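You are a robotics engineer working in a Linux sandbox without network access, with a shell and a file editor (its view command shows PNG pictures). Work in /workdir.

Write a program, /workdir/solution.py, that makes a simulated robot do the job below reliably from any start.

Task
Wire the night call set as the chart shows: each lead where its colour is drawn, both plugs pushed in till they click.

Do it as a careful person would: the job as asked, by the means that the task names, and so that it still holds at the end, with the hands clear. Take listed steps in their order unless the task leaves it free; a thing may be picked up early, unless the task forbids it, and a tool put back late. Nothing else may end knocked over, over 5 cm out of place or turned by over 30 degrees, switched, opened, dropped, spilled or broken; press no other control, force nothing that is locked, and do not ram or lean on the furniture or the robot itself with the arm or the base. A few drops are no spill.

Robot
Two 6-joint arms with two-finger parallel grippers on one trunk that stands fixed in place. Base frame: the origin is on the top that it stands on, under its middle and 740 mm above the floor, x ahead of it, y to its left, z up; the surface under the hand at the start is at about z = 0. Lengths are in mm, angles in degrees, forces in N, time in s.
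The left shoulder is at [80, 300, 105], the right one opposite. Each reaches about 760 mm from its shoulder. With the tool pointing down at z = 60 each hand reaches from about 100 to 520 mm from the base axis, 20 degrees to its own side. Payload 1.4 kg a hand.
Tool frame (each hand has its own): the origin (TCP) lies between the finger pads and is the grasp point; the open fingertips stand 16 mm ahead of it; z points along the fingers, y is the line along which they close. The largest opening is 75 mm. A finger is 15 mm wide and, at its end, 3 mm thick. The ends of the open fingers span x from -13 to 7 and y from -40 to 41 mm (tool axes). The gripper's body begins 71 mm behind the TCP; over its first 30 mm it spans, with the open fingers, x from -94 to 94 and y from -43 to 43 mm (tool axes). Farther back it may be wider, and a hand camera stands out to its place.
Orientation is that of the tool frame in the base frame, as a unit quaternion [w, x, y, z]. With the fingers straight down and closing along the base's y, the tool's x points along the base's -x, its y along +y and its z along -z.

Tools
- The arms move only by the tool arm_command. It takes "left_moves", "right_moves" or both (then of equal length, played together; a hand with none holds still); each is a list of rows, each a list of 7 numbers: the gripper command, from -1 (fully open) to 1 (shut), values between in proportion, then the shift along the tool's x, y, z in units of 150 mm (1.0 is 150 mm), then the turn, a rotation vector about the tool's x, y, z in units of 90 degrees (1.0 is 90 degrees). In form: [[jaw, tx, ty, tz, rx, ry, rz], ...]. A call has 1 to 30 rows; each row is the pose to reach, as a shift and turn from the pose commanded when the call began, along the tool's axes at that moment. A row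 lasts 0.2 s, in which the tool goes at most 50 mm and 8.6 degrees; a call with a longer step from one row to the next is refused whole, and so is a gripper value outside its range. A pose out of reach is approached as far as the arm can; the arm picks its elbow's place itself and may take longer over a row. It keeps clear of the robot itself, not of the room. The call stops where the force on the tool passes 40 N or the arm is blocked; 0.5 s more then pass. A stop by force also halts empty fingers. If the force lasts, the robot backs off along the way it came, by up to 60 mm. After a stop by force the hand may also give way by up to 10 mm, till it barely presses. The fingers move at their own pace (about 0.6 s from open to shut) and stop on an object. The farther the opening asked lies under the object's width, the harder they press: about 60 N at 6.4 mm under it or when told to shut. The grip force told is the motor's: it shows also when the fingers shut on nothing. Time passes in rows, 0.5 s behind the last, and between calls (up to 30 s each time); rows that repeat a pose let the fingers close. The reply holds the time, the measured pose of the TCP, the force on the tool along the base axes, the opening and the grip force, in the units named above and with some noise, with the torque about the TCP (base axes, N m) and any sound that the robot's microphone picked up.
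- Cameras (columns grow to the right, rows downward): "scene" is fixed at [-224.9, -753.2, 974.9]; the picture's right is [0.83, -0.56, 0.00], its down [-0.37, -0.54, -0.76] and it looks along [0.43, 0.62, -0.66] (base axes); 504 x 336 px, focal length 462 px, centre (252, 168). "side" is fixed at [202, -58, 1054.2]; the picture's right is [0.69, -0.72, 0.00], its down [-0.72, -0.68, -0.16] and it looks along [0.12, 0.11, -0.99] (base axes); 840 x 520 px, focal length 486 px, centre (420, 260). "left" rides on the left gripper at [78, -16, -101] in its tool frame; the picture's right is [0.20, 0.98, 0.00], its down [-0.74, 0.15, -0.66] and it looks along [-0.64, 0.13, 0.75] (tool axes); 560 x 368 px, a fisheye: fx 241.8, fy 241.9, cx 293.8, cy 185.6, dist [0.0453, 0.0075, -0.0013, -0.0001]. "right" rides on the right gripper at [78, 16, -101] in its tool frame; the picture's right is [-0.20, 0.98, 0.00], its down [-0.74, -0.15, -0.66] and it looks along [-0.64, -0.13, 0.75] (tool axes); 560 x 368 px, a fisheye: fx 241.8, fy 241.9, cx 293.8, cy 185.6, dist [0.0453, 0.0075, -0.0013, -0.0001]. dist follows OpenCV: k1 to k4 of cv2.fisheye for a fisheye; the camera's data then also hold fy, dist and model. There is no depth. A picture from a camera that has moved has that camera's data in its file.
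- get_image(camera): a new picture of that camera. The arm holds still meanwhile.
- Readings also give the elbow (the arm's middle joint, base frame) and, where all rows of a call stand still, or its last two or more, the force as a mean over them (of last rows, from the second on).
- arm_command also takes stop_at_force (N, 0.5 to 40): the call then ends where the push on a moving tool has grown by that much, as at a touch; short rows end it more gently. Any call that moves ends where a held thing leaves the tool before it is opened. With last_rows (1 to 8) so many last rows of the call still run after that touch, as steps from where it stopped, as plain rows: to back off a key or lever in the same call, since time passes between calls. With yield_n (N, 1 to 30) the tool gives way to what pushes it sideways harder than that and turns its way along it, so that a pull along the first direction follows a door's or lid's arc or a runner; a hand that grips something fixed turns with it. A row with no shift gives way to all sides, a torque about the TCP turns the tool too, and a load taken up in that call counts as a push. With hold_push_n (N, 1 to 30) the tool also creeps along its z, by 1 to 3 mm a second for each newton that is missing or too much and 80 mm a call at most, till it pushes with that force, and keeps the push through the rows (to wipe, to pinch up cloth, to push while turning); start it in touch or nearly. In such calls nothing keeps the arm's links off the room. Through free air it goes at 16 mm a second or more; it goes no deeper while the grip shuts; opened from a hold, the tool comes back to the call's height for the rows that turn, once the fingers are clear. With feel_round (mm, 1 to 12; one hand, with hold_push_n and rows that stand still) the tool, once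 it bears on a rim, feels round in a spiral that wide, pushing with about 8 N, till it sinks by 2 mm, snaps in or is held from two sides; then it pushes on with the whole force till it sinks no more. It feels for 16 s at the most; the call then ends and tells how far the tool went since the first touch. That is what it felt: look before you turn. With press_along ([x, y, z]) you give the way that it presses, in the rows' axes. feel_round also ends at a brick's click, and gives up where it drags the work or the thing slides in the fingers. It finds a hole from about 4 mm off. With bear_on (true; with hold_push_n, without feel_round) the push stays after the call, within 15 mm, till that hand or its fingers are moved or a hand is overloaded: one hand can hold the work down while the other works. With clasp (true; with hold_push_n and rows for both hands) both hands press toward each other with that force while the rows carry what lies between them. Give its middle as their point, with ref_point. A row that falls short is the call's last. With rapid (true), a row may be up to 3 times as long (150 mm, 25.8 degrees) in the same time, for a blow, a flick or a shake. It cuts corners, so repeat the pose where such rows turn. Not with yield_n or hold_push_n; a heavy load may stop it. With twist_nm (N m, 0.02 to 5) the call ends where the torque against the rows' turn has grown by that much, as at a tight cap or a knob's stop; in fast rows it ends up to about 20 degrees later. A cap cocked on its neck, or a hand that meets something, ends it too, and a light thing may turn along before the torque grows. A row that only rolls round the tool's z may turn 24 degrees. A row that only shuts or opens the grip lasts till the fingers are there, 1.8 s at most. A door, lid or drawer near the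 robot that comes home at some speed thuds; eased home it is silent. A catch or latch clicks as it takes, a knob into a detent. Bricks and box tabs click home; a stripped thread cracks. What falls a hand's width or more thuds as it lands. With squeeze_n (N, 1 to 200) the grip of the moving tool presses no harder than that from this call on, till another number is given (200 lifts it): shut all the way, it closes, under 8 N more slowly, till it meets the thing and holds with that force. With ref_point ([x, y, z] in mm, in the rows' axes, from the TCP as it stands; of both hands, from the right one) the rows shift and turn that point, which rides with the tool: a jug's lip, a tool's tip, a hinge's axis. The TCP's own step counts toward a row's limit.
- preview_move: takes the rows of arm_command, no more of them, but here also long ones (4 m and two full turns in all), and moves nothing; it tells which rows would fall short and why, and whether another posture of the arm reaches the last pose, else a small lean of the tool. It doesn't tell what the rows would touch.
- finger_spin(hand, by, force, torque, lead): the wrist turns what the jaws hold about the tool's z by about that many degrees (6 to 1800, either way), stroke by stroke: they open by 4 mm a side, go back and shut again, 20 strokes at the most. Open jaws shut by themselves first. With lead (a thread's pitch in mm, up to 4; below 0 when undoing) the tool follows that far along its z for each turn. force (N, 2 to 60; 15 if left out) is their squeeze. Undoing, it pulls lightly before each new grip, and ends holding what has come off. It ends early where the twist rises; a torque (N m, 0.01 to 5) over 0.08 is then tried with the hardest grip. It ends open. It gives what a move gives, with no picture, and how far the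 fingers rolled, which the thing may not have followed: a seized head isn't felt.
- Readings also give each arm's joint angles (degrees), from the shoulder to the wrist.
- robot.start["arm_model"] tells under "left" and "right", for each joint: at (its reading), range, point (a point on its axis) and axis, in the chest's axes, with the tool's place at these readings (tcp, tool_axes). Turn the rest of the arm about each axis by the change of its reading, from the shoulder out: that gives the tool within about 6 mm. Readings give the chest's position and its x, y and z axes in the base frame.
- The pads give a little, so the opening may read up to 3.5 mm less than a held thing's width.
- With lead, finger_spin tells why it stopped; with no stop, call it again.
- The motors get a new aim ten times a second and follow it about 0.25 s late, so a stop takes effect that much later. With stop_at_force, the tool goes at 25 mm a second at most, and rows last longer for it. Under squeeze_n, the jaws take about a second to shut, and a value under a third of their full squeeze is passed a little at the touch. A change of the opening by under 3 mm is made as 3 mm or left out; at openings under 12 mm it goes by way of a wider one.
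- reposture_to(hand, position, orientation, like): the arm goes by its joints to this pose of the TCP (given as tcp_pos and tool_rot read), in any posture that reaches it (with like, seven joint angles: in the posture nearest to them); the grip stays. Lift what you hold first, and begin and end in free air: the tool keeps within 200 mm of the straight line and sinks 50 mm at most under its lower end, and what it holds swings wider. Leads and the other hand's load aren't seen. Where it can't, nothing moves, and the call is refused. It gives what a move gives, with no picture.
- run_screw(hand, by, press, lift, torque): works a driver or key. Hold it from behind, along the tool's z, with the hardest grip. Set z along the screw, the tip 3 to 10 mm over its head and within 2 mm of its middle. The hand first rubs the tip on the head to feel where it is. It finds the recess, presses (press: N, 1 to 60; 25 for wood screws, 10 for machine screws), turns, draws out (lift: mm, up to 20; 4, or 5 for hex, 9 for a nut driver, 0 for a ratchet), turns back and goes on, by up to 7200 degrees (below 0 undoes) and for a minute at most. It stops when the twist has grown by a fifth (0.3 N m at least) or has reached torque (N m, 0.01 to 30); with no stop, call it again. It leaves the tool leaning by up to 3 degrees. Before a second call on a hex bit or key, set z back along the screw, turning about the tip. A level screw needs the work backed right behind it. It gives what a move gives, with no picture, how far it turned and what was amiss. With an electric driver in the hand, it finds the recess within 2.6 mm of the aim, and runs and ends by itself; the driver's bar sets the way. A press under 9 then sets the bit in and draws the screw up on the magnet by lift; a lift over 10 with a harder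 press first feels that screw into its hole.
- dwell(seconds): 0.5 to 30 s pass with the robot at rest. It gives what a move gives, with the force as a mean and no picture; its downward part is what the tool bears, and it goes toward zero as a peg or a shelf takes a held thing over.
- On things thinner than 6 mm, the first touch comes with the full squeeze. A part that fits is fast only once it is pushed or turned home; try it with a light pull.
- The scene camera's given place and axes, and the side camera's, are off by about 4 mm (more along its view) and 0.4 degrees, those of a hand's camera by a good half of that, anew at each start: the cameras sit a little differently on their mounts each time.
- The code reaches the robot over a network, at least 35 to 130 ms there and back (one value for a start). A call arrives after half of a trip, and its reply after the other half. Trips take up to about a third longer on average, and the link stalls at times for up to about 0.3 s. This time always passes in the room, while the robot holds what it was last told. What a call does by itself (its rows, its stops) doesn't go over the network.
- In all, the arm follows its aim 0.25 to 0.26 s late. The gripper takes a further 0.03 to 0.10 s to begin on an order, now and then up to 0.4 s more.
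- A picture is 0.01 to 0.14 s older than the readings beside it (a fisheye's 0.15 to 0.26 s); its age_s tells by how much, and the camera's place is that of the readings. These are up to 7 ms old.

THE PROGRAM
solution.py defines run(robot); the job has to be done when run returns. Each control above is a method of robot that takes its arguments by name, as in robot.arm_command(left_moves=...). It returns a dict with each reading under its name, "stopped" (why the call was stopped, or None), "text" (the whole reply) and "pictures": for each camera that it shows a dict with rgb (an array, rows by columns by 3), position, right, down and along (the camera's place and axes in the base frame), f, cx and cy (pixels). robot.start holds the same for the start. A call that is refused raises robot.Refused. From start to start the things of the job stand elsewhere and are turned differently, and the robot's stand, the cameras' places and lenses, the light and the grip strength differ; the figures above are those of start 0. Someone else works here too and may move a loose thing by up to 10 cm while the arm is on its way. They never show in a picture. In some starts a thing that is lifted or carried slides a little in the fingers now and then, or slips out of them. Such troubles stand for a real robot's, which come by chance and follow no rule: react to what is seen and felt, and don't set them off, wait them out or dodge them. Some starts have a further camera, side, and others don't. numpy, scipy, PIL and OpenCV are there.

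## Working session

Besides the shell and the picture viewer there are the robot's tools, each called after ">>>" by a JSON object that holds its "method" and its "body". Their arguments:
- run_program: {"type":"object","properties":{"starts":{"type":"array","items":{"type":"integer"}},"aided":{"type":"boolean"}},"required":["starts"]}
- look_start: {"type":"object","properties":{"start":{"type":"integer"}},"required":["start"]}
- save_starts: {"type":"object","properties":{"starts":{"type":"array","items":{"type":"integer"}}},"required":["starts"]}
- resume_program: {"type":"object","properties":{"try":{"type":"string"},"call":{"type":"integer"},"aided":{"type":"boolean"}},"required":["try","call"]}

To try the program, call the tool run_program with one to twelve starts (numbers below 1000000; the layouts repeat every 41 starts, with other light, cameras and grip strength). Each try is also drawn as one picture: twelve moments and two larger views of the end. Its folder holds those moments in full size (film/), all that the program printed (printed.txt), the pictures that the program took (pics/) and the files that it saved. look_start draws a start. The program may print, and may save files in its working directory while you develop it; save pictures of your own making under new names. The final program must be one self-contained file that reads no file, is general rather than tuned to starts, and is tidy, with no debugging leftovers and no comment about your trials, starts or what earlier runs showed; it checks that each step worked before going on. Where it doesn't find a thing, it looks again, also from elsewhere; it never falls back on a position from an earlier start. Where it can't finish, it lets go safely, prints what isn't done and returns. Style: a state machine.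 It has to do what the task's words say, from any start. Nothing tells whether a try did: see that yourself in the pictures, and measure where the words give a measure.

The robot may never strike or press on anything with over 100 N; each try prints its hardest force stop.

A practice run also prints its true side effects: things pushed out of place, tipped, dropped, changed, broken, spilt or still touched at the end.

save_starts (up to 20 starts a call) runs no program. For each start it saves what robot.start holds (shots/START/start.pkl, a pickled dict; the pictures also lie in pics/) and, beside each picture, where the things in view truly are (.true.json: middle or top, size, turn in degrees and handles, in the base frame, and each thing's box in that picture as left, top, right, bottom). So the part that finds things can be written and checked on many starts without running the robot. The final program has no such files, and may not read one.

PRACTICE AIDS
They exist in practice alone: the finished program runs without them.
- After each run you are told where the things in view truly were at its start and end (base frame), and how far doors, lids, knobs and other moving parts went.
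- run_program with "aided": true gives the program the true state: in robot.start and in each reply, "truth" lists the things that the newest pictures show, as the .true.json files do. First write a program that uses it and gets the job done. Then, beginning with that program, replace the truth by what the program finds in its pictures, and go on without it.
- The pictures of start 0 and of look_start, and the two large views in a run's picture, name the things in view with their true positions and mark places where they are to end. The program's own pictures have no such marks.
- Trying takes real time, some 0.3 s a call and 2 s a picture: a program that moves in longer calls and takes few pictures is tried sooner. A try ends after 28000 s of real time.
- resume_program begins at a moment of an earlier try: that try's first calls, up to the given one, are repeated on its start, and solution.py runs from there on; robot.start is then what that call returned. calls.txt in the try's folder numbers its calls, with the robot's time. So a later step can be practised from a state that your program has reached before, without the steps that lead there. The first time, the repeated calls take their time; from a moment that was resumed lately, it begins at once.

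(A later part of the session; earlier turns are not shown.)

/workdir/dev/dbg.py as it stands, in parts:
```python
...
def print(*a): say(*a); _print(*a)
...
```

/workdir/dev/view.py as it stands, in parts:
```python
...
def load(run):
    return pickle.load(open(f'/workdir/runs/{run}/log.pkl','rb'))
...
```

```bash
cd /workdir/dev; cat m3.py; cat dbg.py; cat tr.sh; ls /workdir /workdir/tries 2>/dev/null | tail -50
```

```text
# ---------------------------------------------------------------------------------------------------- the plugs

class Kind:
    """A lead's colour (as shares of the table's red, green and blue) and the shape of its plugs.

    A plug's frame has its origin in the middle of the grip and its x along the pin.
    """
    half = 15

    def __init__(self, tint, radius, pin):
        self.tint, self.radius, self.pin, self.tip = np.array(tint), radius, pin, self.half + pin
        self.grip = self.rings((-self.half, radius - 0.3), (self.half, radius - 0.3))
        self.boot = self.rings((-self.half - 9, 2.8), (-self.half, 3.6))

    @staticmethod
    def rings(*sections):
        angles = np.linspace(0, 2 * np.pi, 24, endpoint=False)
        return np.concatenate([np.c_[np.full(24, x), r * np.cos(angles), r * np.sin(angles)] for x, r in sections])


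KINDS = {"black": Kind((0.24, 0.25, 0.30), 6.0, 9),
         "blue": Kind((0.29, 0.57, 1.42), 7.5, 30),
         "green": Kind((0.32, 0.82, 0.56), 6.2, 14),
         "red": Kind((1.09, 0.41, 0.46), 7.5, 30),
         "yellow": Kind((1.24, 1.26, 0.36), 6.2, 14)}
DIRECTIONS = np.stack([np.cos(np.arange(64) * np.pi / 32), np.sin(np.arange(64) * np.pi / 32)])


def plug_pose(position, yaw, pitch=0.0):
    return pose(Rotation.from_euler("ZY", [yaw, -pitch], degrees=True).as_matrix(), position)


def yaw_of(frame):
    return np.degrees(np.arctan2(frame[1, 0], frame[0, 0]))


def wood_colour(view):
    """The table's colour in this picture."""
    pixels = np.stack(np.indices(view.gray.shape)[::-1], axis=-1)[::4, ::4]
    spots = view.on_level(pixels, 0)
    near = np.linalg.norm(spots - view.camera[:3, 3], axis=-1) < 420
    table = near & (spots[..., 0] < -15) & (spots[..., 0] > -420) & (view.free[::4, ::4] > 0)
    return np.median(view.rgb[::4, ::4][table], axis=0)


def colour_shares(view, wood):
    """For each colour, how much of each pixel it covers, from 0 (bare wood) to 1."""
    relative = cv2.GaussianBlur(view.rgb, (0, 0), 0.6) / wood.astype(np.float32)
    shares, misfits = {}, {}
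    for colour, kind in KINDS.items():
        if colour != "black":
            basis = np.stack([kind.tint, np.ones(3)]).astype(np.float32)
            amounts = relative @ np.linalg.pinv(basis)
            total = np.maximum(amounts.sum(axis=2), 0.3)
            shares[colour] = np.clip(amounts[..., 0] / total, 0, 1)
            misfits[colour] = np.linalg.norm(relative - np.maximum(amounts, [0, -1]) @ basis, axis=2) / total
    least = np.min(list(misfits.values()), axis=0)
    for colour in shares:
        shares[colour] *= (misfits[colour] <= least) & (misfits[colour] < 0.25)
    brightest = (relative * np.float32([1, 0.9, 0.65])).max(axis=2)
    around = cv2.blur(cv2.morphologyEx(relative[..., 0], cv2.MORPH_CLOSE, np.ones((31, 31), np.uint8)), (15, 15))
    around = np.clip(around, 0.6, 1.3)
    shares["black"] = np.clip((0.75 * around - brightest) / (0.75 * around - 0.27), 0, 1)
    for colour in ("blue", "green", "red"):
        shares[colour] *= np.clip((brightest - 0.22) / 0.15, 0, 1)
        shares["black"] *= np.clip(2 - 3 * shares[colour], 0, 1)
    coloured = (np.max([shares[colour] for colour in misfits], axis=0) > 0.7).astype(np.uint8)
    shaded = cv2.dilate(cv2.erode(coloured, np.ones((5, 5))), cv2.getStructuringElement(cv2.MORPH_ELLIPSE, (23, 23))) > 0
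    shares["black"] = np.where(shaded, np.clip((shares["black"] - 0.65) / 0.3, 0, 1), shares["black"])
    return shares


def outside(view, frame, rings, pixels, camera=None):
    """How far the pixels lie outside the outline of a convex part of a plug."""
    return (pixels @ DIRECTIONS - (view.pixels(apply(frame, rings), camera) @ DIRECTIONS).max(axis=0)).max(axis=1)


def coverage(view, kind, frame, pixels, camera=None, softness=0.7):
    distance = np.minimum(outside(view, frame, kind.grip, pixels, camera), outside(view, frame, kind.boot, pixels, camera))
    return 1 / (1 + np.exp(np.clip(distance / softness, -30, 30)))


def pixels_around(view, kind, frame, usable, margin, camera=None):
    """The usable pixels on and near a plug's outline, but for those where its cord leaves."""
    outline = view.pixels(apply(frame, np.r_[kind.grip, kind.boot]), camera)
    low = np.maximum(outline.min(axis=0) - margin, 0).astype(int)
    high = np.maximum(outline.max(axis=0) + margin + 1, 0).astype(int)
    pixels = np.argwhere(usable[low[1]:high[1], low[0]:high[0]] > 0)[:, ::-1] + low
    cord = kind.rings((-kind.half - 11, 5), (-kind.half - 25, 9))
    near = np.minimum(outside(view, frame, kind.grip, pixels, camera), outside(view, frame, kind.boot, pixels, camera)) < margin
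    return pixels[near & (outside(view, frame, cord, pixels, camera) > 0)]


class Sighting:
    """A plug that lies on the table, as one picture shows it."""

    def __init__(self, colour, frame, fit=1.0, merit=1.0):
        self.colour, self.frame, self.fit, self.merit = colour, frame, fit, merit
        self.kind, self.position, self.yaw = KINDS[colour], frame[:3, 3], yaw_of(frame)
        self.course = None


def distinct(sightings):
    """The best sighting of each plug, the best of all first."""
    kept = []
    for sighting in sorted(sightings, key=lambda sighting: -sighting.merit):
        if not any(other.colour == sighting.colour and np.linalg.norm(other.position - sighting.position) < 14 for other in kept):
            kept.append(sighting)
    return kept


def others(colour):
    return [other for other in KINDS if other != colour]


class Tabletop:
    """What one picture shows of the table."""

    def __init__(self, view):
        self.view, self.wood = view, wood_colour(view)
        self.shares = colour_shares(view, self.wood)

    def share(self, colours):
        return np.max([self.shares[colour] for colour in colours], axis=0)

    def see(self, points, slack=0):
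        """How far off each point is seen (infinitely if it is hidden), and how much of each colour shows within about slack of it."""
        view, shape = self.view, points.shape[:-1]
        pixels, distances = view.pixels(points.reshape(-1, shape[-1], 3)), np.linalg.norm(points - view.camera[:3, 3], axis=-1)
        visible = view.sample(view.free, pixels).reshape(shape) > 0.9
        window = np.ones((2 * round(slack * view.focal[0] / np.median(distances)) + 1,) * 2)
        amounts = {colour: view.sample(cv2.dilate(share * view.free, window), pixels).reshape(shape)
                   for colour, share in self.shares.items()}
        return np.where(visible, distances, np.inf), amounts

    def at(self, points, colours):
        """How much of a lead of these colours shows at each point."""
        return self.view.sample(self.share(colours) * self.view.free, self.view.pixels(points))

    def cord_behind(self, colour, frame):
        """How plainly a cord leaves a plug's rear end, from 0 to 1."""
        turns, lengths = np.radians(np.arange(-40, 41, 4))[:, None], np.arange(3, 19, 2.0)
        points = np.broadcast_arrays(-KINDS[colour].half - 8 - lengths * np.cos(turns), lengths * np.sin(turns), -1.0)
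        return min(1.0, 1.5 * self.at(apply(frame, np.stack(points, axis=-1)), [colour]).mean(axis=1).max())

    def fit_plug(self, colour, position, yaw):
        """Fit a plug that lies on the table to the pixels of its colour.  Other leads may lie across it."""
        view, kind = self.view, KINDS[colour]
        usable = view.free * (cv2.dilate(self.share(others(colour)) * (self.shares[colour] < 0.5), np.ones((3, 3))) < 0.6)
        distance = np.linalg.norm(position - view.camera[:3, 3])
        values = np.r_[position[:2], yaw]

        def frame(values):
            return plug_pose([values[0], values[1], kind.radius], values[2])

        for margin, softness in ((5, 1.0), (2.5, 0.5)):
            pixels = pixels_around(view, kind, frame(values), usable, max(3, margin * view.focal[0] / distance))
            if len(pixels) < 40:
                return None
            pixels = pixels[::1 + len(pixels) // 900]
            seen = self.shares[colour][pixels[:, 1], pixels[:, 0]]
            start = values
            values = start + least_squares(lambda step: coverage(view, kind, frame(start + step), pixels, None, softness) - seen,
                                           np.zeros(3), loss="soft_l1", f_scale=0.4, x_scale=[1, 1, 4], xtol=0.01, max_nfev=10).x
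        drawn = coverage(view, kind, frame(values), pixels, None, 0.5)
        fit = 1 - ((drawn - seen) ** 2).sum() / max((drawn ** 2).sum(), 1)
        outline = view.pixels(apply(frame(values), np.r_[kind.grip, kind.boot]))[None]
        if fit < 0.65 or view.sample(view.free, outline).mean() < 0.93 or view.sample(usable, outline).mean() < 0.35:
            return None
        return Sighting(colour, frame(values), fit, fit + 0.2 * self.cord_behind(colour, frame(values)) - distance / 2000)

    def plugs(self, colours, near=None, within=None):
        """The plugs of these colours that lie on the table, or on it within some distance of a point."""
        view, found = self.view, []
        spots = view.on_level(np.stack(np.indices(view.gray.shape)[::-1], axis=-1), 6.5)
        distances = np.linalg.norm(spots - view.camera[:3, 3], axis=-1)
        table = (view.free > 0) & (spots[..., 0] < -8) & (np.abs(spots[..., 1]) < 690) & (distances < 420)
        if near is not None:
            table &= np.linalg.norm(spots - near, axis=-1) < within
        for colour in colours:
            covered = ((self.shares[colour] > 0.5) & table).astype(np.uint8)
            thickness = (cv2.distanceTransform(covered, cv2.DIST_L2, 5) - 0.3) * distances / view.focal[0]
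            count, labels = cv2.connectedComponents((thickness > 0.62 * KINDS[colour].radius).astype(np.uint8))
            for label in range(1, count):
                core = spots[labels == label]
                if len(core) < 4 or thickness[labels == label].max() > 14:
                    continue
                middle = core.mean(axis=0)
                axis = np.linalg.svd((core - middle)[:, :2], full_matrices=False)[2][0]
                yaw = np.degrees(np.arctan2(axis[1], axis[0]))
                found += [self.fit_plug(colour, middle + 1.5 * heading(turn), turn) for turn in (yaw, yaw + 180)]
        return distinct([sighting for sighting in found if sighting])

    def covers(self, plug):
        """Whether leads fill the place of a plug here, as they do if it still lies there, half hidden."""
        return self.at(apply(plug.frame, grid(np.arange(-12, 13, 3), [-3, 0, 3], [2]))[None], KINDS).mean() > 0.4


class Scene:
    """What several pictures show of the table, with a plan of its leads (1 mm a cell) from the nearest picture of each place."""
    GROUND = grid(np.arange(-420, 0), np.arange(-690, 690), [2.5]).reshape(420, 1380, 3)

    def __init__(self):
        self.tabletops = []
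        self.nearest = np.full(self.GROUND.shape[:2], np.inf)
        self.plan = {colour: np.full(self.nearest.shape, 0.1, np.float32) for colour in KINDS}

    def add(self, tabletop):
        self.tabletops.append(tabletop)
        distances, amounts = tabletop.see(self.GROUND)
        for colour, amount in amounts.items():
            self.plan[colour] = np.where(distances < self.nearest, np.clip(2.5 * amount - 0.75, 0, 1), self.plan[colour])
        self.nearest = np.minimum(self.nearest, distances)

    def wood(self, hand):
        return np.median([tabletop.wood for tabletop in self.tabletops if tabletop.view.hand == hand], axis=0)

    def read(self, plan, points):
        return View.sample(plan, (points - self.GROUND[0, 0])[..., 1::-1].reshape(len(points), -1, 2)).reshape(points.shape[:-1])

    def cords(self, points, colours):
        """Whether a lead of these colours shows uppermost at each point of the table (0 to 1)."""
        return np.max([self.read(self.plan[colour], points) for colour in colours], axis=0)

    def occupied(self, points):
        """For each colour, whether its lead is at each point in space (0 to 1): all near pictures have to agree."""
        distances, amounts = zip(*(tabletop.see(points, slack=1.5) for tabletop in self.tabletops))
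        near = np.array(distances) <= np.clip(np.sort(distances, axis=0)[:2][-1], 400, 520)
        return {colour: np.clip(3 * np.where(near, [seen[colour] for seen in amounts], 1).min(axis=0) - 1, 0, 1) * near.any(axis=0)
                for colour in KINDS}

    def trace(self, plug, places):
        """The points at evenly spaced places along a plug and its cord: the smoothest way on its colour or under other leads."""
        foreign = np.max([self.plan[colour] for colour in others(plug.colour)], axis=0)
        likely = cv2.GaussianBlur(np.maximum(self.plan[plug.colour], 0.4 * foreign), (0, 0), 1.0)
        paths = apply(plug.frame, grid(-places[places <= 24], [0], [0]))[None]
        yaws, scores, stride = np.array([plug.yaw]), np.zeros(1), (places[1] - places[0]) * np.arange(1, 5)[:, None] / 4
        while paths.shape[1] < len(places):
            parents, turns, _ = grid(np.arange(len(yaws)), np.arange(-32, 33, 4), [0]).astype(int).T
            yaws = yaws[parents] + turns
            steps = paths[parents, -1:] - heading(yaws)[:, None] * stride
            scores = scores[parents] + self.read(likely, steps).mean(axis=1) - (turns / 50) ** 2
            order = np.argsort(-scores)
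            _, first = np.unique(np.c_[steps[order, -1] // 1.5, yaws[order] // 8], axis=0, return_index=True)
            kept = order[np.sort(first)[:200]]
            paths, yaws, scores = np.concatenate([paths[parents], steps[:, -1:]], axis=1)[kept], yaws[kept], scores[kept]
        return paths[0]

    def in_socket(self, socket, colour):
        """Whether a plug of this colour sticks in a socket; None if no picture shows the place."""
        points, misses = grid(np.arange(-29, -18), [SOCKET_Y[socket]], [SOCKET_Z + 2])[None], []
        for tabletop in self.tabletops:
            if tabletop.see(points)[0].max() < 480:
                seen = np.median(View.sample(tabletop.view.rgb, tabletop.view.pixels(points))[0], axis=0)
                miss = np.log((seen + 1) / tabletop.wood / KINDS[colour].tint)
                misses.append(np.linalg.norm(miss - 0.5 * miss.mean()))
        return bool(min(misses) < 0.45) if misses else None


class Course:
    """How a plug's cord runs, and maps of what lies around it: of other leads, low and high, and of its own.

    A place is given by how far it lies behind the plug's middle, along the cord, and how far beside that.
    """
    KNOTS, BEHIND, BESIDE = np.arange(-56, 217, 8), np.arange(-46, 207, 2), np.arange(-17, 18)
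    HEIGHTS = [2, 6, 10, 14, 19, 25, 31, 37, 43, 49, 55, 62]

    def __init__(self, scene, plug):
        self.points = scene.trace(plug, self.KNOTS)
        section = grid([0], self.BESIDE, self.HEIGHTS).reshape(len(self.BESIDE), -1, 3)
        points = np.array([apply(self.frame(behind, 0), section) for behind in self.BEHIND])
        occupied, line = scene.occupied(points), points[:, np.abs(self.BESIDE) < 2, 0]
        foreign = np.max([occupied[colour] for colour in others(plug.colour)], axis=0)
        self.low, self.high = foreign[..., :4].max(axis=2), foreign[..., 4:].max(axis=2)
        self.own = occupied[plug.colour][..., :2].max(axis=2)
        uppermost = {colour: scene.cords(line, [colour]).mean(axis=1) for colour in KINDS}
        self.shown = self.BEHIND[uppermost[plug.colour] > 0.5]
        self.lying = np.intersect1d(self.shown, self.BEHIND[self.own[:, np.abs(self.BESIDE) < 3].max(axis=1) > 0.5])
        self.under = {}
        for colour in others(plug.colour):
            hidden = (uppermost[colour] > np.maximum(uppermost[plug.colour], 0.3)) & (self.BEHIND > -plug.kind.half + 2)
            crossed = occupied[colour][:, np.abs(self.BESIDE) < 3].max(axis=(1, 2)) > 0.5
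            crossed &= np.convolve(hidden, np.ones(31), "same") > 0
            self.under[colour] = self.BEHIND[(hidden | crossed) & (self.BEHIND < self.shown.max(initial=24))]

    def frame(self, behind, height=2.0):
        """The pose at a place of the cord, with x toward the plug."""
        ahead, here, back = np.transpose([np.interp(np.add(behind, [-8, 0, 8]), self.KNOTS, part) for part in self.points.T[:2]])
        return plug_pose([*here, height], np.degrees(np.arctan2(*(ahead - back)[::-1])))


def rim_scores(view, held, radius, angles, colour, offsets):
    """How plainly a picture shows a held grip's rim (at these angles from its top), with its middle at each of the offsets."""
    outward = np.c_[0 * angles, np.sin(np.radians(angles)), np.cos(np.radians(angles))]
    unlike = cv2.GaussianBlur(np.linalg.norm(view.rgb - colour, axis=2).astype(np.float32), (0, 0), 0.5)
    inner, outer = (view.sample(unlike, view.pixels(apply(held, offsets[:, None] + (radius + side) * outward), view.mount))
                    for side in (-0.55, 0.55))
    edge = (outer - inner) / (0.35 * inner + 25)
    return (edge / (1 + np.abs(edge) / 2)).mean(axis=1)


def fit_held(view, colour, held, wood):
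    """A held plug's pose from the rims at both ends of its grip, given how far forward its tip is; None if they aren't seen."""
    kind = KINDS[colour]
    rear_end = apply(held, grid([-kind.half], np.arange(-5, 5.1, 0.5), np.arange(-9, 9.1, 0.5)))
    seen = view.sample(view.rgb, view.pixels(rear_end[None], view.mount))[0]
    likeness = -seen.sum(axis=1) if colour == "black" else seen / wood @ (kind.tint - kind.tint.mean())
    lit = np.median(seen[likeness >= np.percentile(likeness, 70)], axis=0)
    ys, zs = np.zeros(1) if colour == "black" else np.arange(-1, 1.1, 0.25), np.arange(-12, 12.1, 0.25)
    offsets, shape = grid([0], ys, zs), (len(ys), len(zs))
    rear = rim_scores(view, held, kind.radius - 0.1, np.arange(0, 360, 10), lit, offsets - [kind.half, 0, 0])
    front = rim_scores(view, held, kind.radius - 0.7, np.arange(-40, 41, 8), lit if colour == "black" else lit / 2,
                       offsets + [kind.half, 0, 0])
    rear, front = np.broadcast_arrays(rear.reshape(shape)[:, :, None], front.reshape(shape)[:, None, :])
    y, z_rear, z_front = np.meshgrid(ys, zs, zs, indexing="ij")
    z, pitch = (z_rear + z_front) / 2, np.degrees(np.arctan((z_front - z_rear) / (2 * kind.half)))
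    scores = rear + 0.5 * front - 0.02 * (y ** 2 + (z / 4) ** 2 + (pitch / 9) ** 2)
    best = np.unravel_index(scores.argmax(), scores.shape)
    return held @ plug_pose([0, y[best], z[best]], 0, pitch[best]) if rear[best] > 0.15 and front[best] > 0.3 else None


# ---------------------------------------------------------------------------------------------------- the chart

INKS = {"black": (0.2, 0.2, 0.2), "blue": (0.25, 0.45, 0.85), "green": (0.25, 0.65, 0.35), "red": (0.9, 0.27, 0.25),
        "yellow": (0.97, 0.8, 0.2)}


def wiring_on_chart(view):
    """The colour for each socket, from left to right, or None.

    The leads are drawn hanging from the row of sockets, so a level line just under that row crosses ten strokes.
    """
    plane = np.stack(np.broadcast_arrays(200.0, np.arange(420, -420, -1.0), np.arange(420, 80, -1.0)[:, None]), axis=-1)
    pixels = view.pixels(plane)
    picture = cv2.blur(view.sample(view.rgb * view.free[..., None], pixels), (1, 7))
    paper = cv2.blur(cv2.morphologyEx(picture, cv2.MORPH_CLOSE, np.ones((1, 17))), (5, 5))
    white = paper.min(axis=2) > 0.7 * np.percentile(paper.min(axis=2), 95)
    ink = (1 - picture / np.maximum(paper, 1)) * cv2.erode(white.astype(np.uint8), np.ones((3, 15)))[..., None]
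    darkening = unit(1 - np.array(list(INKS.values())))
    readings = []
    for row in ink:
        inked = np.flatnonzero(row.max(axis=1) > 0.35)
        strokes = [run for run in np.split(inked, np.flatnonzero(np.diff(inked) > 1) + 1) if len(run) > 1]
        colours = tuple(list(INKS)[(darkening @ row[stroke].sum(axis=0)).argmax()] for stroke in strokes)
        if sorted(colours) == sorted(2 * list(INKS)):
            readings.append(colours)
    best = max(readings, key=readings.count, default=None)
    return best if readings.count(best) >= max(10, 0.8 * len(readings)) else None


import pickle, time, os, traceback
np.set_printoptions(precision=1, suppress=True, linewidth=220)
class Spy:
    def __init__(s, robot):
        s.robot, s.start, s.Refused, s.log = robot, robot.start, robot.Refused, [('start', {}, robot.start, {})]
        s.job = None; s.state = ''; s.first = 0
    def __getattr__(s, name):
        if name.startswith('__'): raise AttributeError(name)
        def call(**kw):
            r = getattr(s.robot, name)(**kw); s.log.append((name, kw, r, dict(state=s.state, n=s.first+len(s.log))))
            for l in r['text'].split('\n'):
                if l.startswith('stopped') or (l.startswith('heard') and l != 'heard: snap'): say('     !!', l)
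            return r
        return call
_print, _out = print, []
def say(*a): _out.append(' '.join(map(str, a)))
def print(*a): say(*a); _print(*a)
def truth(r, colour):
    return [(t['centre'], t['yaw']+90, t['tilt']-90) for t in r.get('truth', []) if t['name'] == colour + ' plug']
def desc(e):
    at = lambda f: '' if f is None else '(%d,%d,%d)' % (*f[:2, 3], round(yaw_of(f)))
    return '%s %s%s behind %d turned %d way %.0f -> %s other %s' % (e.hand, e.plug.colour, at(e.plug.frame), e.behind, e.turned, e.in_the_way(), at(e.spot) or 'SOCKET %d' % e.socket, at(e.other_spot))
def snapshot(job):
    rig = {k: v for k, v in job.rig.__dict__.items() if k not in ('robot', 'chains', 'calibration', 'look')}
    cal = {k: v for k, v in job.rig.calibration.__dict__.items() if k in ('state', 'spread', 'last_angles')}
    return copy.deepcopy(dict(rig=rig, cal=cal, filled=job.filled, wiring=job.wiring, failed=job.failed, laid=job.laid))
def trace(job, spy):
    rig = job.rig; spy.snaps = {}
    def wrap(name):
        f = getattr(job, name)
        def g():
            spy.state = name; n = spy.first + len(spy.log) - 1; t = time.process_time()
            if name == 'survey': spy.snaps[n] = snapshot(job)
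            try: return f()
            except (ValueError, IndexError, cv2.error): say(traceback.format_exc()); raise
            finally:
                t = time.process_time() - t; e = job.errand; txt = ''
                if name == 'survey': txt = ' '.join('%s(%d,%d,%d f%.2f)' % (p.colour[:3], *p.position[:2], p.yaw, p.fit) for p in job.plugs) + ' marks ' + str([t_.view.marks for t_ in job.scene.tabletops])
                try:
                    if name == 'choose' and e and len(job.filled) < 10: txt = desc(e)
                    if name == 'approach': txt = '%s yaw %.1f fit %.2f way %.0f under %s' % (e.frame()[:2,3], yaw_of(e.frame()), e.plug.fit, e.in_the_way(), {c: (int(u.min()), int(u.max())) for c, u in e.plug.course.under.items() if len(u)})
                    if name in ('grip', 'inspect') and job.held is not None: txt = 'held %s w %.1f roll %s sag %s' % (to_twist(inverse(usual_hold(e.kind)) @ job.held), rig.opening(e.hand), e.roll, rig.sag[e.hand])
                    if name == 'read_chart': txt = str(job.wiring)
                except Exception as x: txt = 'TRACEFAIL ' + repr(x)
                say('#%d t%.0f cpu%.1f %s: %s' % (n, rig.reading['clock'], t, name, txt))
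        g.__name__ = name
        setattr(job, name, g)
    for name, f in list(Job.__dict__.items()):
        if callable(f) and name in STATES: wrap(name)
    look0, lean0 = rig.look, job.lean
    def look(hand, **kw):
        v = look0(hand, **kw); e = job.errand
        spy.log[-1][3].update(hand=hand, camera=v.camera, mount=v.mount, opening=v.opening, angles=v.angles, marks=v.marks, held=job.held, colour=e and e.plug.colour, socket=e and e.socket, plug=e and e.frame(), set=rig.calibration.set_pose(), filled=set(job.filled))
        if spy.state in ('inspect', 'align', 'enter', 'withdraw') and job.held is not None and e.socket is not None:
            mine = apply(rig.calibration.set_pose() @ v.tool() @ job.held, [(e.kind.pin - 9)/2, 0, 0])
            say('     look %s marks %d tip %s turn %s' % (spy.state, v.marks, job.tip(v.tool()), to_twist(v.tool() @ job.held)[3:]), [(np.array(t[0]) - mine, t[2]) for t in truth(spy.log[-1][2], e.plug.colour) if np.linalg.norm(np.array(t[0]) - mine) < 30])
        return v
    def lean(depth, force, *a, **kw):
        r = lean0(depth, force, *a, **kw)
        say('     lean %.1f %.0f -> %.1f askew %s e %.1f Fx %.0f %s' % (depth, force, r[0], r[1], np.abs(rig.aim[job.errand.hand]-rig.angles[job.errand.hand]).max(), rig.reading[job.errand.hand+'_ft_force'][0], 'CLICK' if rig.clicked else ''))
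        return r
    rig.look, job.lean = look, lean
STATES = 'begin lift set_down reach_down read_chart survey choose approach grip inspect carry align enter press withdraw regrip release lay_down recover check finish give_up'.split()
def run(robot):
    spy = Spy(robot); snap = None
    if 'RESUME' in globals():
        L = pickle.load(open('/workdir/runs/%s/log.pkl' % RESUME[0], 'rb')); spy.start = L['log'][0][2]; snap = L['snaps'][RESUME[1]]; spy.first = RESUME[1]; spy.log = [L['log'][0]]
    job = Job(spy); trace(job, spy); job.MOST_ROUNDS = globals().get('ROUNDS', 26)
    if snap:
        job.rig.__dict__.update(snap['rig']); job.rig.calibration.__dict__.update(snap['cal']); job.filled, job.wiring = snap['filled'], snap['wiring']
        job.unlocated, job.failed, job.laid = set(), snap.get('failed', job.failed), snap.get('laid', job.laid)
    try: job.run(job.survey if snap else None)
    except Exception: print(traceback.format_exc())
    finally:
        print('FILLED', sorted(job.filled), 'troubles', job.troubles, 'rounds', job.rounds)
        open('trace.txt', 'w').write('\n'.join(_out) + '\n')
        pickle.dump(dict(log=spy.log, snaps=spy.snaps), open('log.pkl', 'wb'))
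#!/bin/bash
grep -v "^     l" /workdir/runs/$1/trace.txt | grep -v -E "(lift|set_down|carry|align|enter|release|press|lay_down|recover|withdraw|reach_down|begin): $" | grep -v -E "(inspect: |grip: $|read_chart: \('black', 'blue', 'blue', 'black', 'green', 'red', 'red', 'green', 'yellow', 'yellow'\))" | grep -v -E "approach: .*way 0 under \{\}" | sed -E 's/ t[0-9]+ cpu[0-9.]+//; s/ marks \[.*//; s/ roll \S+ sag .*//; s/ f0\.9[0-9]//g; s/ f1\.00//g; s/behind 0 //; s/turned 0 //; s/runup 0 //; s/way 0 //; s/thread 0 //; s/round 0 //; s/roll \S+ //; s/array//; s/ +/ /g; s/held \[.*\] //; s/trouble in/!!/' | grep -v -E "^#[0-9]+ grip: w 1[0-4]\." | if [ "$2" = s ]; then cat; else grep -v " survey: "; fi | cut -c1-170
/workdir:
dev
pics
runs
shots
solution.py
start0
```

```bash
cd /workdir/dev; ./tr.sh 023_start16; echo ------; ./tr.sh 023_start2; echo -----; ./tr.sh 023_start5
```

```text
#19 choose: left green(-50,150,16) -> (-112,431,12) other (-127,498,12)
#58 choose: right red(-151,147,26) -> (-89,-326,-1) other (-90,-393,-1)
#97 choose: left black(-88,-48,25) -> (-90,34,0) other (-90,-34,0)
#136 choose: left black(-129,17,-5) -> (-107,523,21) other (-132,586,21)
#175 choose: left blue(-196,-100,20) way 13 -> SOCKET 1 other (-110,118,0)
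#175 approach: [-196.6 -100.8] yaw 19.5 fit 0.97 way 13 under {'yellow': (108, 130)}
#230 choose: left blue(-114,93,-38) -> SOCKET 2 other 
#274 choose: left green(-116,425,28) -> (-75,554,24) other (-104,615,24)
 !! stopped in row 3 (left hand): the force on the tool passed its limit at 40 N (the readings are from after the stop); the commanded pose is now the measured one
!! lay_down: stopped in row 3 (left hand): the force on the tool passed its limit at 40 N (the readings are from after the stop); the commanded pose is now the measured o
#320 choose: left green(-120,585,35) -> (-104,615,24) other (-75,554,24)
#359 choose: left green(-108,609,24) -> (-103,601,23) other (-76,538,23)
#398 choose: left black(-138,545,25) -> SOCKET 0 other (-145,59,0)
#398 approach: [-134. 551.6] yaw 23.6 fit 0.97 under {'green': (130, 198)}
#447 choose: left black(-200,89,-85) way 14 -> SOCKET 3 other 
#447 approach: [-198.9 88.9] yaw -84.5 fit 0.89 way 14 under {}
#489 choose: right red(-94,-326,-5) -> SOCKET 5 other (-110,-105,0)
#545 choose: left red(-145,-145,-53) -> SOCKET 6 other 
#589 choose: right yellow(-147,-218,-23) -> (-90,-281,0) other (-90,-349,0)
#629 choose: left green(-118,586,27) -> SOCKET 4 other (-110,-189,0)
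#699 choose: left green(-155,-130,-48) -> SOCKET 7 other 
#748 choose: right yellow(-117,-350,-2) -> SOCKET 9 other (-110,-231,0)
#802 choose: right yellow(-146,-199,45) -> SOCKET 8 other 
#848 choose: 
All five leads are wired as the chart shows.
#848 finish: 
FILLED [0, 1, 2, 3, 4, 5, 6, 7, 8, 9] troubles 1 rounds 19
------
#19 choose: left red(-132,190,2) -> (-131,571,20) other (-108,508,20)
#59 choose: right blue(-87,-187,30) -> SOCKET 2 other (-145,165,0)
#112 choose: left blue(-109,216,36) -> SOCKET 1 other 
#155 choose: left green(-108,349,-25) -> (-120,-176,0) other (-120,-244,0)
#194 choose: left black(-86,-23,-3) -> SOCKET 3 other (-110,315,0)
#244 choose: left black(-151,285,66) way 2 -> SOCKET 0 other 
#244 approach: [-149.8 284.5] yaw 65.8 fit 0.95 way 1 under {'blue': (96, 124)}
#288 choose: left red(-125,484,20) -> SOCKET 6 other (-110,-13,0)
#341 choose: right red(-121,8,33) -> SOCKET 5 other 
#388 choose: right green(-142,-207,-5) -> SOCKET 7 other (-110,45,0)
#440 choose: right green(-167,4,57) -> SOCKET 4 other 
#484 choose: right yellow(-189,-233,13) -> SOCKET 8 other (-110,-315,0)
 !! stopped in row 2 (right hand): the force on the tool passed its limit at 40 N (the readings are from after the stop); the commanded pose is now the measured one
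#542 choose: right yellow(-133,-336,-51) -> SOCKET 9 other 
#587 choose: 
All five leads are wired as the chart shows.
#587 finish: 
FILLED [0, 1, 2, 3, 4, 5, 6, 7, 8, 9] troubles 0 rounds 13
-----
#19 choose: left green(-172,281,-13) -> (-127,498,12) other (-112,431,12)
#58 choose: left red(-102,187,-34) -> (-104,615,24) other (-75,554,24)
#97 choose: left blue(-88,-108,11) -> SOCKET 1 other (-110,118,0)
#148 choose: left blue(-107,95,-36) -> SOCKET 2 other 
#192 choose: left black(-58,28,11) -> SOCKET 0 other (-85,44,0)
#248 choose: left black(-117,85,-50) way 2 -> SOCKET 3 other 
#248 approach: [-116.5 85.4] yaw -51.0 fit 0.97 under {'blue': (26, 128)}
#295 choose: left red(-105,612,24) -> SOCKET 5 other (-110,-105,0)
!! reach_down: the fingers are held off the red lead
#318 choose: left red(-101,531,29) -> SOCKET 6 other (-110,-13,0)
#372 choose: right red(-127,10,35) -> SOCKET 5 other 
#417 choose: left green(-129,494,11) -> SOCKET 4 other (-110,-189,0)
#471 choose: left green(-143,-150,-48) -> SOCKET 7 other 
#513 choose: right yellow(-94,-270,31) -> SOCKET 8 other (-110,-315,0)
#567 choose: right yellow(-146,-344,-56) -> SOCKET 9 other 
#612 choose: 
All five leads are wired as the chart shows.
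#612 finish: 
FILLED [0, 1, 2, 3, 4, 5, 6, 7, 8, 9] troubles 1 rounds 14
```

```bash
cd /workdir/dev; ./tr.sh 023_start8 s; echo ------; ./tr.sh 023_start13; echo -----; ./tr.sh 023_start17
```

```text
#2 survey: bla(-69,-68,0) bla(-67,1,-1) blu(-176,-136,-5) blu(-170,-67,-5) gre(-63,319,-16) gre(-44,384,-16) red(-93,107,8) red(-103,174,8) yel(-77,-125,15) yel(-59,-191,
#19 choose: left red(-103,174,8) -> (-120,-266,0) other (-120,-334,0)
#43 survey: bla(-68,1,-1) bla(-69,-68,-1) blu(-170,-68,-5) blu(-177,-135,-5) gre(-63,319,-16) gre(-44,384,-15) red(-145,-297,-6) red(-120,-264,-7) yel(-77,-125,15) yel(-6
#58 choose: left blue(-170,-68,-6) -> SOCKET 1 other (-110,103,0)
#100 survey: bla(-57,189,148) bla(-50,74,-68) blu(-136,89,-38) gre(-63,319,-16) gre(-44,384,-15) red(-145,-296,-6) red(-119,-264,-7) yel(-77,-125,15) yel(-59,-191,15)
#115 choose: left blue(-136,89,-38) -> SOCKET 2 other 
#146 survey: bla(-57,189,150) bla(-50,74,-68) gre(-62,319,-16) gre(-44,384,-16) red(-145,-296,-6) red(-120,-264,-7) yel(-77,-125,15) yel(-59,-191,15)
#161 choose: left green(-62,319,-16) -> (-112,431,12) other (-127,498,12)
#185 survey: bla(-58,189,149) bla(-50,74,-68) gre(-141,464,22) gre(-116,427,24) red(-145,-296,-6) red(-120,-264,-8) yel(-77,-125,15) yel(-59,-191,16)
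#200 choose: left black(-50,74,-69) behind 66 -> (-90,-34,0) other (-90,34,0)
#200 approach: [-74.8 138.5] yaw -67.7 fit 0.87 under {'blue': (-12, 144)}
#206 grip: w 2.4
#223 survey: bla(-145,55,-62) bla(-91,-60,-54) gre(-141,464,22) gre(-116,427,24) red(-145,-296,-6) red(-120,-264,-7) yel(-77,-125,15) yel(-59,-190,15)
#238 choose: left black(-91,-60,-54) -> SOCKET 3 other (-110,315,0)
#274 survey: bla(-143,220,-6) gre(-141,465,22) gre(-115,428,24) red(-145,-296,-6) red(-120,-264,-7) yel(-77,-125,15) yel(-59,-192,15)
#289 choose: left black(-143,220,-7) behind 58 -> (-85,315,0) other 
#291 choose: left black(-141,221,-31) way 3 -> SOCKET 0 other 
#291 approach: [-141.8 221.8] yaw -31.2 fit 0.90 way 3 under {}
!! approach: left hand out of reach, approached as far as the arm can: row 7 (row 7: the arm would meet the robot's body; short by 6.0 mm and 7.0 degrees)
#296 survey: bla(-143,220,-6) gre(-141,464,22) gre(-115,427,24) red(-146,-297,-6) red(-120,-264,-7) yel(-77,-125,15) yel(-59,-191,15)
#311 choose: left black(-143,220,-7) behind 58 -> (-85,315,0) other 
#313 choose: left black(-141,221,-31) way 2 -> SOCKET 0 other 
#313 approach: [-141.4 221.7] yaw -30.8 fit 0.91 way 2 under {}
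!! approach: left hand out of reach, approached as far as the arm can: row 7 (row 7: the arm would meet the robot's body; short by 6.0 mm and 7.0 degrees)
#318 survey: bla(-143,220,-7) gre(-141,464,22) gre(-116,427,24) red(-145,-296,-6) red(-120,-264,-7) yel(-77,-125,15) yel(-59,-190,15)
#333 choose: left black(-143,220,-7) behind 58 -> (-85,315,0) other 
#335 choose: left black(-141,221,-30) way 2 -> SOCKET 0 other 
#335 approach: [-141.6 221.6] yaw -29.6 fit 0.89 way 2 under {}
!! approach: left hand out of reach, approached as far as the arm can: row 7 (row 7: the arm would meet the robot's body; short by 5.0 mm and 5.0 degrees)
#340 survey: bla(-142,220,-7) gre(-141,465,22) gre(-115,427,23) red(-145,-296,-6) red(-120,-264,-7) yel(-77,-125,15) yel(-59,-190,15)
#355 choose: left black(-142,220,-8) behind 66 -> (-85,315,0) other 
#357 choose: left black(-141,221,-30) behind 74 -> (-85,330,0) other 
!! approach: the black lead isn't where it was
#361 survey: bla(-143,220,-6) gre(-141,464,22) gre(-116,428,24) red(-145,-297,-6) red(-120,-264,-7) yel(-77,-125,15) yel(-59,-190,15)
#376 choose: left black(-143,220,-7) behind 66 -> (-85,315,0) other 
#378 choose: left black(-141,222,-28) behind 74 -> (-85,330,0) other 
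!! approach: the black lead isn't where it was
#382 survey: bla(-142,220,-7) gre(-141,464,22) gre(-116,427,25) red(-145,-296,-6) red(-120,-264,-7) yel(-77,-125,15) yel(-59,-190,15)
#397 choose: left black(-142,220,-7) behind 66 -> (-85,315,0) other 
#399 choose: left black(-141,221,-30) behind 74 -> (-85,330,0) other 
!! approach: the black lead isn't where it was
#403 survey: bla(-143,220,-7) gre(-141,464,22) gre(-116,427,24) red(-145,-296,-6) red(-120,-264,-8) yel(-77,-125,15) yel(-59,-191,15)
#418 choose: left black(-143,220,-7) behind 58 -> (-85,315,0) other 
#420 choose: left black(-141,221,-30) behind 74 -> (-85,330,0) other 
!! approach: the black lead isn't where it was
#424 survey: bla(-142,220,-6) gre(-141,464,22) gre(-116,427,24) red(-145,-296,-6) red(-120,-264,-7) yel(-77,-125,15) yel(-59,-192,15)
#439 choose: left black(-142,220,-7) behind 58 -> (-85,315,0) other 
!! approach: the black lead isn't where it was
#443 survey: bla(-142,220,-6) gre(-141,464,22) gre(-116,427,24) red(-145,-297,-6) red(-120,-264,-7) yel(-77,-125,15) yel(-59,-192,15)
#458 choose: left black(-142,220,-7) behind 66 -> (-85,315,0) other 
#460 choose: left black(-141,221,-30) behind 74 -> (-85,330,0) other 
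#466 grip: w 0.0
#477 survey: bla(-131,203,-10) gre(-141,464,22) gre(-115,427,23) red(-145,-296,-6) red(-120,-264,-7) yel(-77,-125,15) yel(-59,-191,15)
#492 choose: left black(-131,203,-11) behind 146 turned 1 -> (-110,285,-35) other 
#498 grip: w 1.2
!! lay_down: the way is out of reach
!! lay_down: the way is out of reach
!! lay_down: the way is out of reach
#511 survey: bla(-137,33,0) gre(-141,464,22) gre(-116,427,24) red(-145,-296,-6) red(-120,-264,-7) yel(-77,-125,15) yel(-59,-190,15)
#526 choose: left black(-137,33,-1) -> SOCKET 0 other 
#557 survey: gre(-141,465,22) gre(-115,428,23) red(-145,-296,-6) red(-120,-264,-7) yel(-76,-125,15) yel(-59,-192,15)
#572 choose: right yellow(-76,-125,16) -> (-116,-371,-6) other (-123,-438,-6)
#596 survey: gre(-141,464,22) gre(-115,428,24) red(-145,-296,-6) red(-120,-264,-7) yel(-118,-373,-23) yel(-189,-444,-32)
#611 choose: 
Not wired: green, red, yellow
#611 finish: 
FILLED [0, 1, 2, 3] troubles 11 rounds 27
------
#19 choose: left black(-88,71,33) -> (-90,34,0) other (-90,-34,0)
#58 choose: left red(-119,214,-13) -> (-90,-41,0) other (-90,-109,0)
#97 choose: left green(-126,351,23) -> (-127,498,12) other (-112,431,12)
#136 choose: right yellow(-177,-290,38) -> (-90,-379,0) other (-90,-311,0)
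#175 choose: left blue(-167,-135,29) -> SOCKET 1 other (-110,118,0)
#232 choose: left blue(-126,93,-42) -> SOCKET 2 other 
#277 choose: left red(-111,-67,-15) -> (-90,-154,0) other (-90,-86,0)
#316 choose: left black(-143,-9,-5) -> SOCKET 3 other (-110,315,0)
#370 choose: left black(-151,279,64) -> SOCKET 0 other 
#416 choose: left red(-95,-79,-14) -> SOCKET 5 other (-110,-105,0)
#473 choose: left red(-122,-102,-30) -> SOCKET 6 other 
#524 choose: left green(-126,499,13) -> SOCKET 4 other (-110,-189,0)
#576 choose: left green(-126,-144,-48) -> SOCKET 7 other 
#576 approach: [-126.7 -143.7] yaw -49.6 fit 0.99 under {'red': (50, 118)}
#624 choose: right yellow(-130,-312,10) -> SOCKET 8 other (-110,-315,0)
#676 choose: right yellow(-117,-333,-44) -> SOCKET 9 other 
#721 choose: 
All five leads are wired as the chart shows.
#721 finish: 
FILLED [0, 1, 2, 3, 4, 5, 6, 7, 8, 9] troubles 0 rounds 16
-----
#19 choose: right red(-130,144,10) -> (-86,-371,-6) other (-93,-438,-6)
#58 choose: left green(-74,199,-15) -> (-112,431,12) other (-127,498,12)
#97 choose: left blue(-171,-92,-13) -> SOCKET 1 other (-110,118,0)
#153 choose: left blue(-132,97,-31) -> SOCKET 2 other 
#203 choose: left black(-63,-59,3) -> SOCKET 0 other (-110,59,0)
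#259 choose: left black(-145,98,-55) way 2 -> SOCKET 3 other 
#259 approach: [-144.8 98.9] yaw -55.8 fit 0.94 way 1 under {'blue': (20, 100)}
#304 choose: right red(-90,-372,-18) -> SOCKET 5 other (-110,-105,0)
#360 choose: right red(-128,-122,-42) -> SOCKET 6 other 
#406 choose: right yellow(-117,-290,-30) -> (-90,-349,0) other (-90,-281,0)
#445 choose: left green(-136,456,17) -> SOCKET 4 other (-110,-189,0)
#501 choose: left green(-155,-143,-60) -> SOCKET 7 other 
#551 choose: right yellow(-91,-353,8) -> SOCKET 9 other (-110,-231,0)
#601 choose: right yellow(-131,-207,41) -> SOCKET 8 other 
#646 choose: 
All five leads are wired as the chart shows.
#646 finish: 
FILLED [0, 1, 2, 3, 4, 5, 6, 7, 8, 9] troubles 0 rounds 14
```

```bash
cd /workdir/dev; cat > t50.py <<'E'
import pickle,sys,numpy as np
np.set_printoptions(precision=1,suppress=True,linewidth=220)
L=pickle.load(open('/workdir/runs/%s/log.pkl'%sys.argv[1],'rb'))['log']
a,b=int(sys.argv[2]),int(sys.argv[3])
for name,kw,r,m in L:
    n=m.get('n',0)
    if a<=n<=b:
        hs=[h for h in('left','right') if h+'_moves' in kw or kw.get('hand')==h or kw.get('camera')==h]
        print(n,m.get('state'),name,[len(kw[h+'_moves']) for h in hs if h+'_moves' in kw],'t%.1f'%r['clock'],*[(h,np.array(r[h+'_tcp_pos']),np.array(r[h+'_ft_force']),np.array(r[h+'_joint angles']),r[h+'_grip_width']) for h in hs],r['stopped'] or '')
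E
python3 t50.py 023_start16 274 305 | sed 's/array//g' | cut -c1-260; grep -n -B25 -A6 '!! stopped' /workdir/runs/023_start2/trace.txt | cut -c1-220
```

```text
170-#423 t607 cpu0.0 release: 
171-#425 t623 cpu3.9 survey: gre(-167,4,57 f0.99) yel(-189,-233,11 f0.97) yel(-174,-301,12 f0.95) marks [8, 18, 14, 15, 17, 8, 10, 9, 12, 10]
172-#440 t623 cpu0.4 choose: right green(-167,4,57) behind 0 turned 0 way 0 -> SOCKET 4 other 
173-#440 t629 cpu0.4 approach: [-168.     5.6] yaw 58.3 fit 0.98 way 0 under {}
174-#442 t633 cpu0.2 reach_down: 
175-#446 t635 cpu0.1 grip: held [ 0.8  0.  -1.8  0.  -0.3  0. ] w 10.6 roll 30 sag [-0.   0.5 -0.3  0.  -0.  -0.2]
176-#448 t638 cpu0.0 lift: 
177-#450 t643 cpu0.1 carry: 
178-     look inspect marks 22 tip [ 0.9 10.9  0.8] turn [29.7 -0.1 -0.5] [(array([-3.5, 11.4,  1.7]), 0)]
179-#454 t648 cpu0.1 inspect: held [-0.1  0.2 -0.5  0.  -0.3  0. ] w 10.6 roll 30 sag [-0.   0.2 -0.3  0.  -0.1  0.2]
180-     look align marks 23 tip [-3.4 -0.2  1.8] turn [30.1  0.1 -0.3] [(array([-2.9, 11.5,  0.6]), 0)]
181-     look align marks 23 tip [-4.9  0.3 -0.5] turn [30.1  0.  -0. ] [(array([-2.3, 11.1, -0. ]), 0)]
182-#458 t653 cpu0.2 align: 
183-     lean -1.0 1 -> 1.3 askew [ 0.  -0.3 -0.1] e 0.8 Fx -4 
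184-     lean 0.0 7 -> 5.0 askew [ 0.  -0.8 -0.4] e 5.0 Fx -11 
185-     lean 5.0 10 -> 9.4 askew [ 0.  -0.9 -0.7] e 7.7 Fx -15 
186-#462 t657 cpu0.0 enter: 
187-     lean 14.4 13 -> 15.0 askew [ 0.  -0.6 -0.8] e 11.2 Fx -20 CLICK
188-     lean 14.0 0 -> 13.8 askew [-0.   0.1  0.2] e 0.8 Fx 3 CLICK
189-#465 t659 cpu0.0 press: 
190-#467 t662 cpu0.0 release: 
191-#469 t677 cpu3.1 survey: yel(-189,-233,12 f0.96) yel(-173,-301,12 f0.95) marks [8, 19, 15, 15, 17, 8, 10, 8, 13, 10]
192-#484 t677 cpu0.4 choose: right yellow(-189,-233,13) behind 0 turned 0 way 0 -> SOCKET 8 other (-110,-315,0)
193-#484 t682 cpu0.4 approach: [-188.5 -232.7] yaw 13.4 fit 0.97 way 0 under {}
194-#486 t686 cpu0.1 reach_down: 
195:     !! stopped in row 2 (right hand): the force on the tool passed its limit at 40 N (the readings are from after the stop); the commanded pose is now the measured one
196-#490 t690 cpu0.1 grip: held [-2.   0.  -1.4  0.   0.5  0. ] w 10.9 roll 38 sag [ 0.2 -0.1  0.2 -0.4  0.3  0.1]
197-#494 t701 cpu0.1 lift: 
198-#502 t708 cpu0.1 set_down: 
199-#504 t713 cpu0.1 carry: 
200-     look inspect marks 14 tip [-2.1 14.7  0.3] turn [38.3  0.7  0. ] [(array([ 8. , 11. ,  1.6]), -1)]
201-#508 t718 cpu0.1 inspect: held [ 0.1  0.2 -0.4  0.  -0.4  0. ] w 10.9 roll 38 sag [-0.1  0.1 -0.2 -0.3 -0.1 -0. ]Traceback (most recent call last):
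  File "/workdir/dev/t50.py", line 9, in <module>
    print(n,m.get('state'),name,[len(kw[h+'_moves']) for h in hs if h+'_moves' in kw],'t%.1f'%r['clock'],*[(h,np.array(r[h+'_tcp_pos']),np.array(r[h+'_ft_force']),np.array(r[h+'_joint angles']),r[h+'_grip_width']) for h in hs],r['stopped'] or '')
                                                                                              ~^^^^^^^^^
KeyError: 'clock'
```

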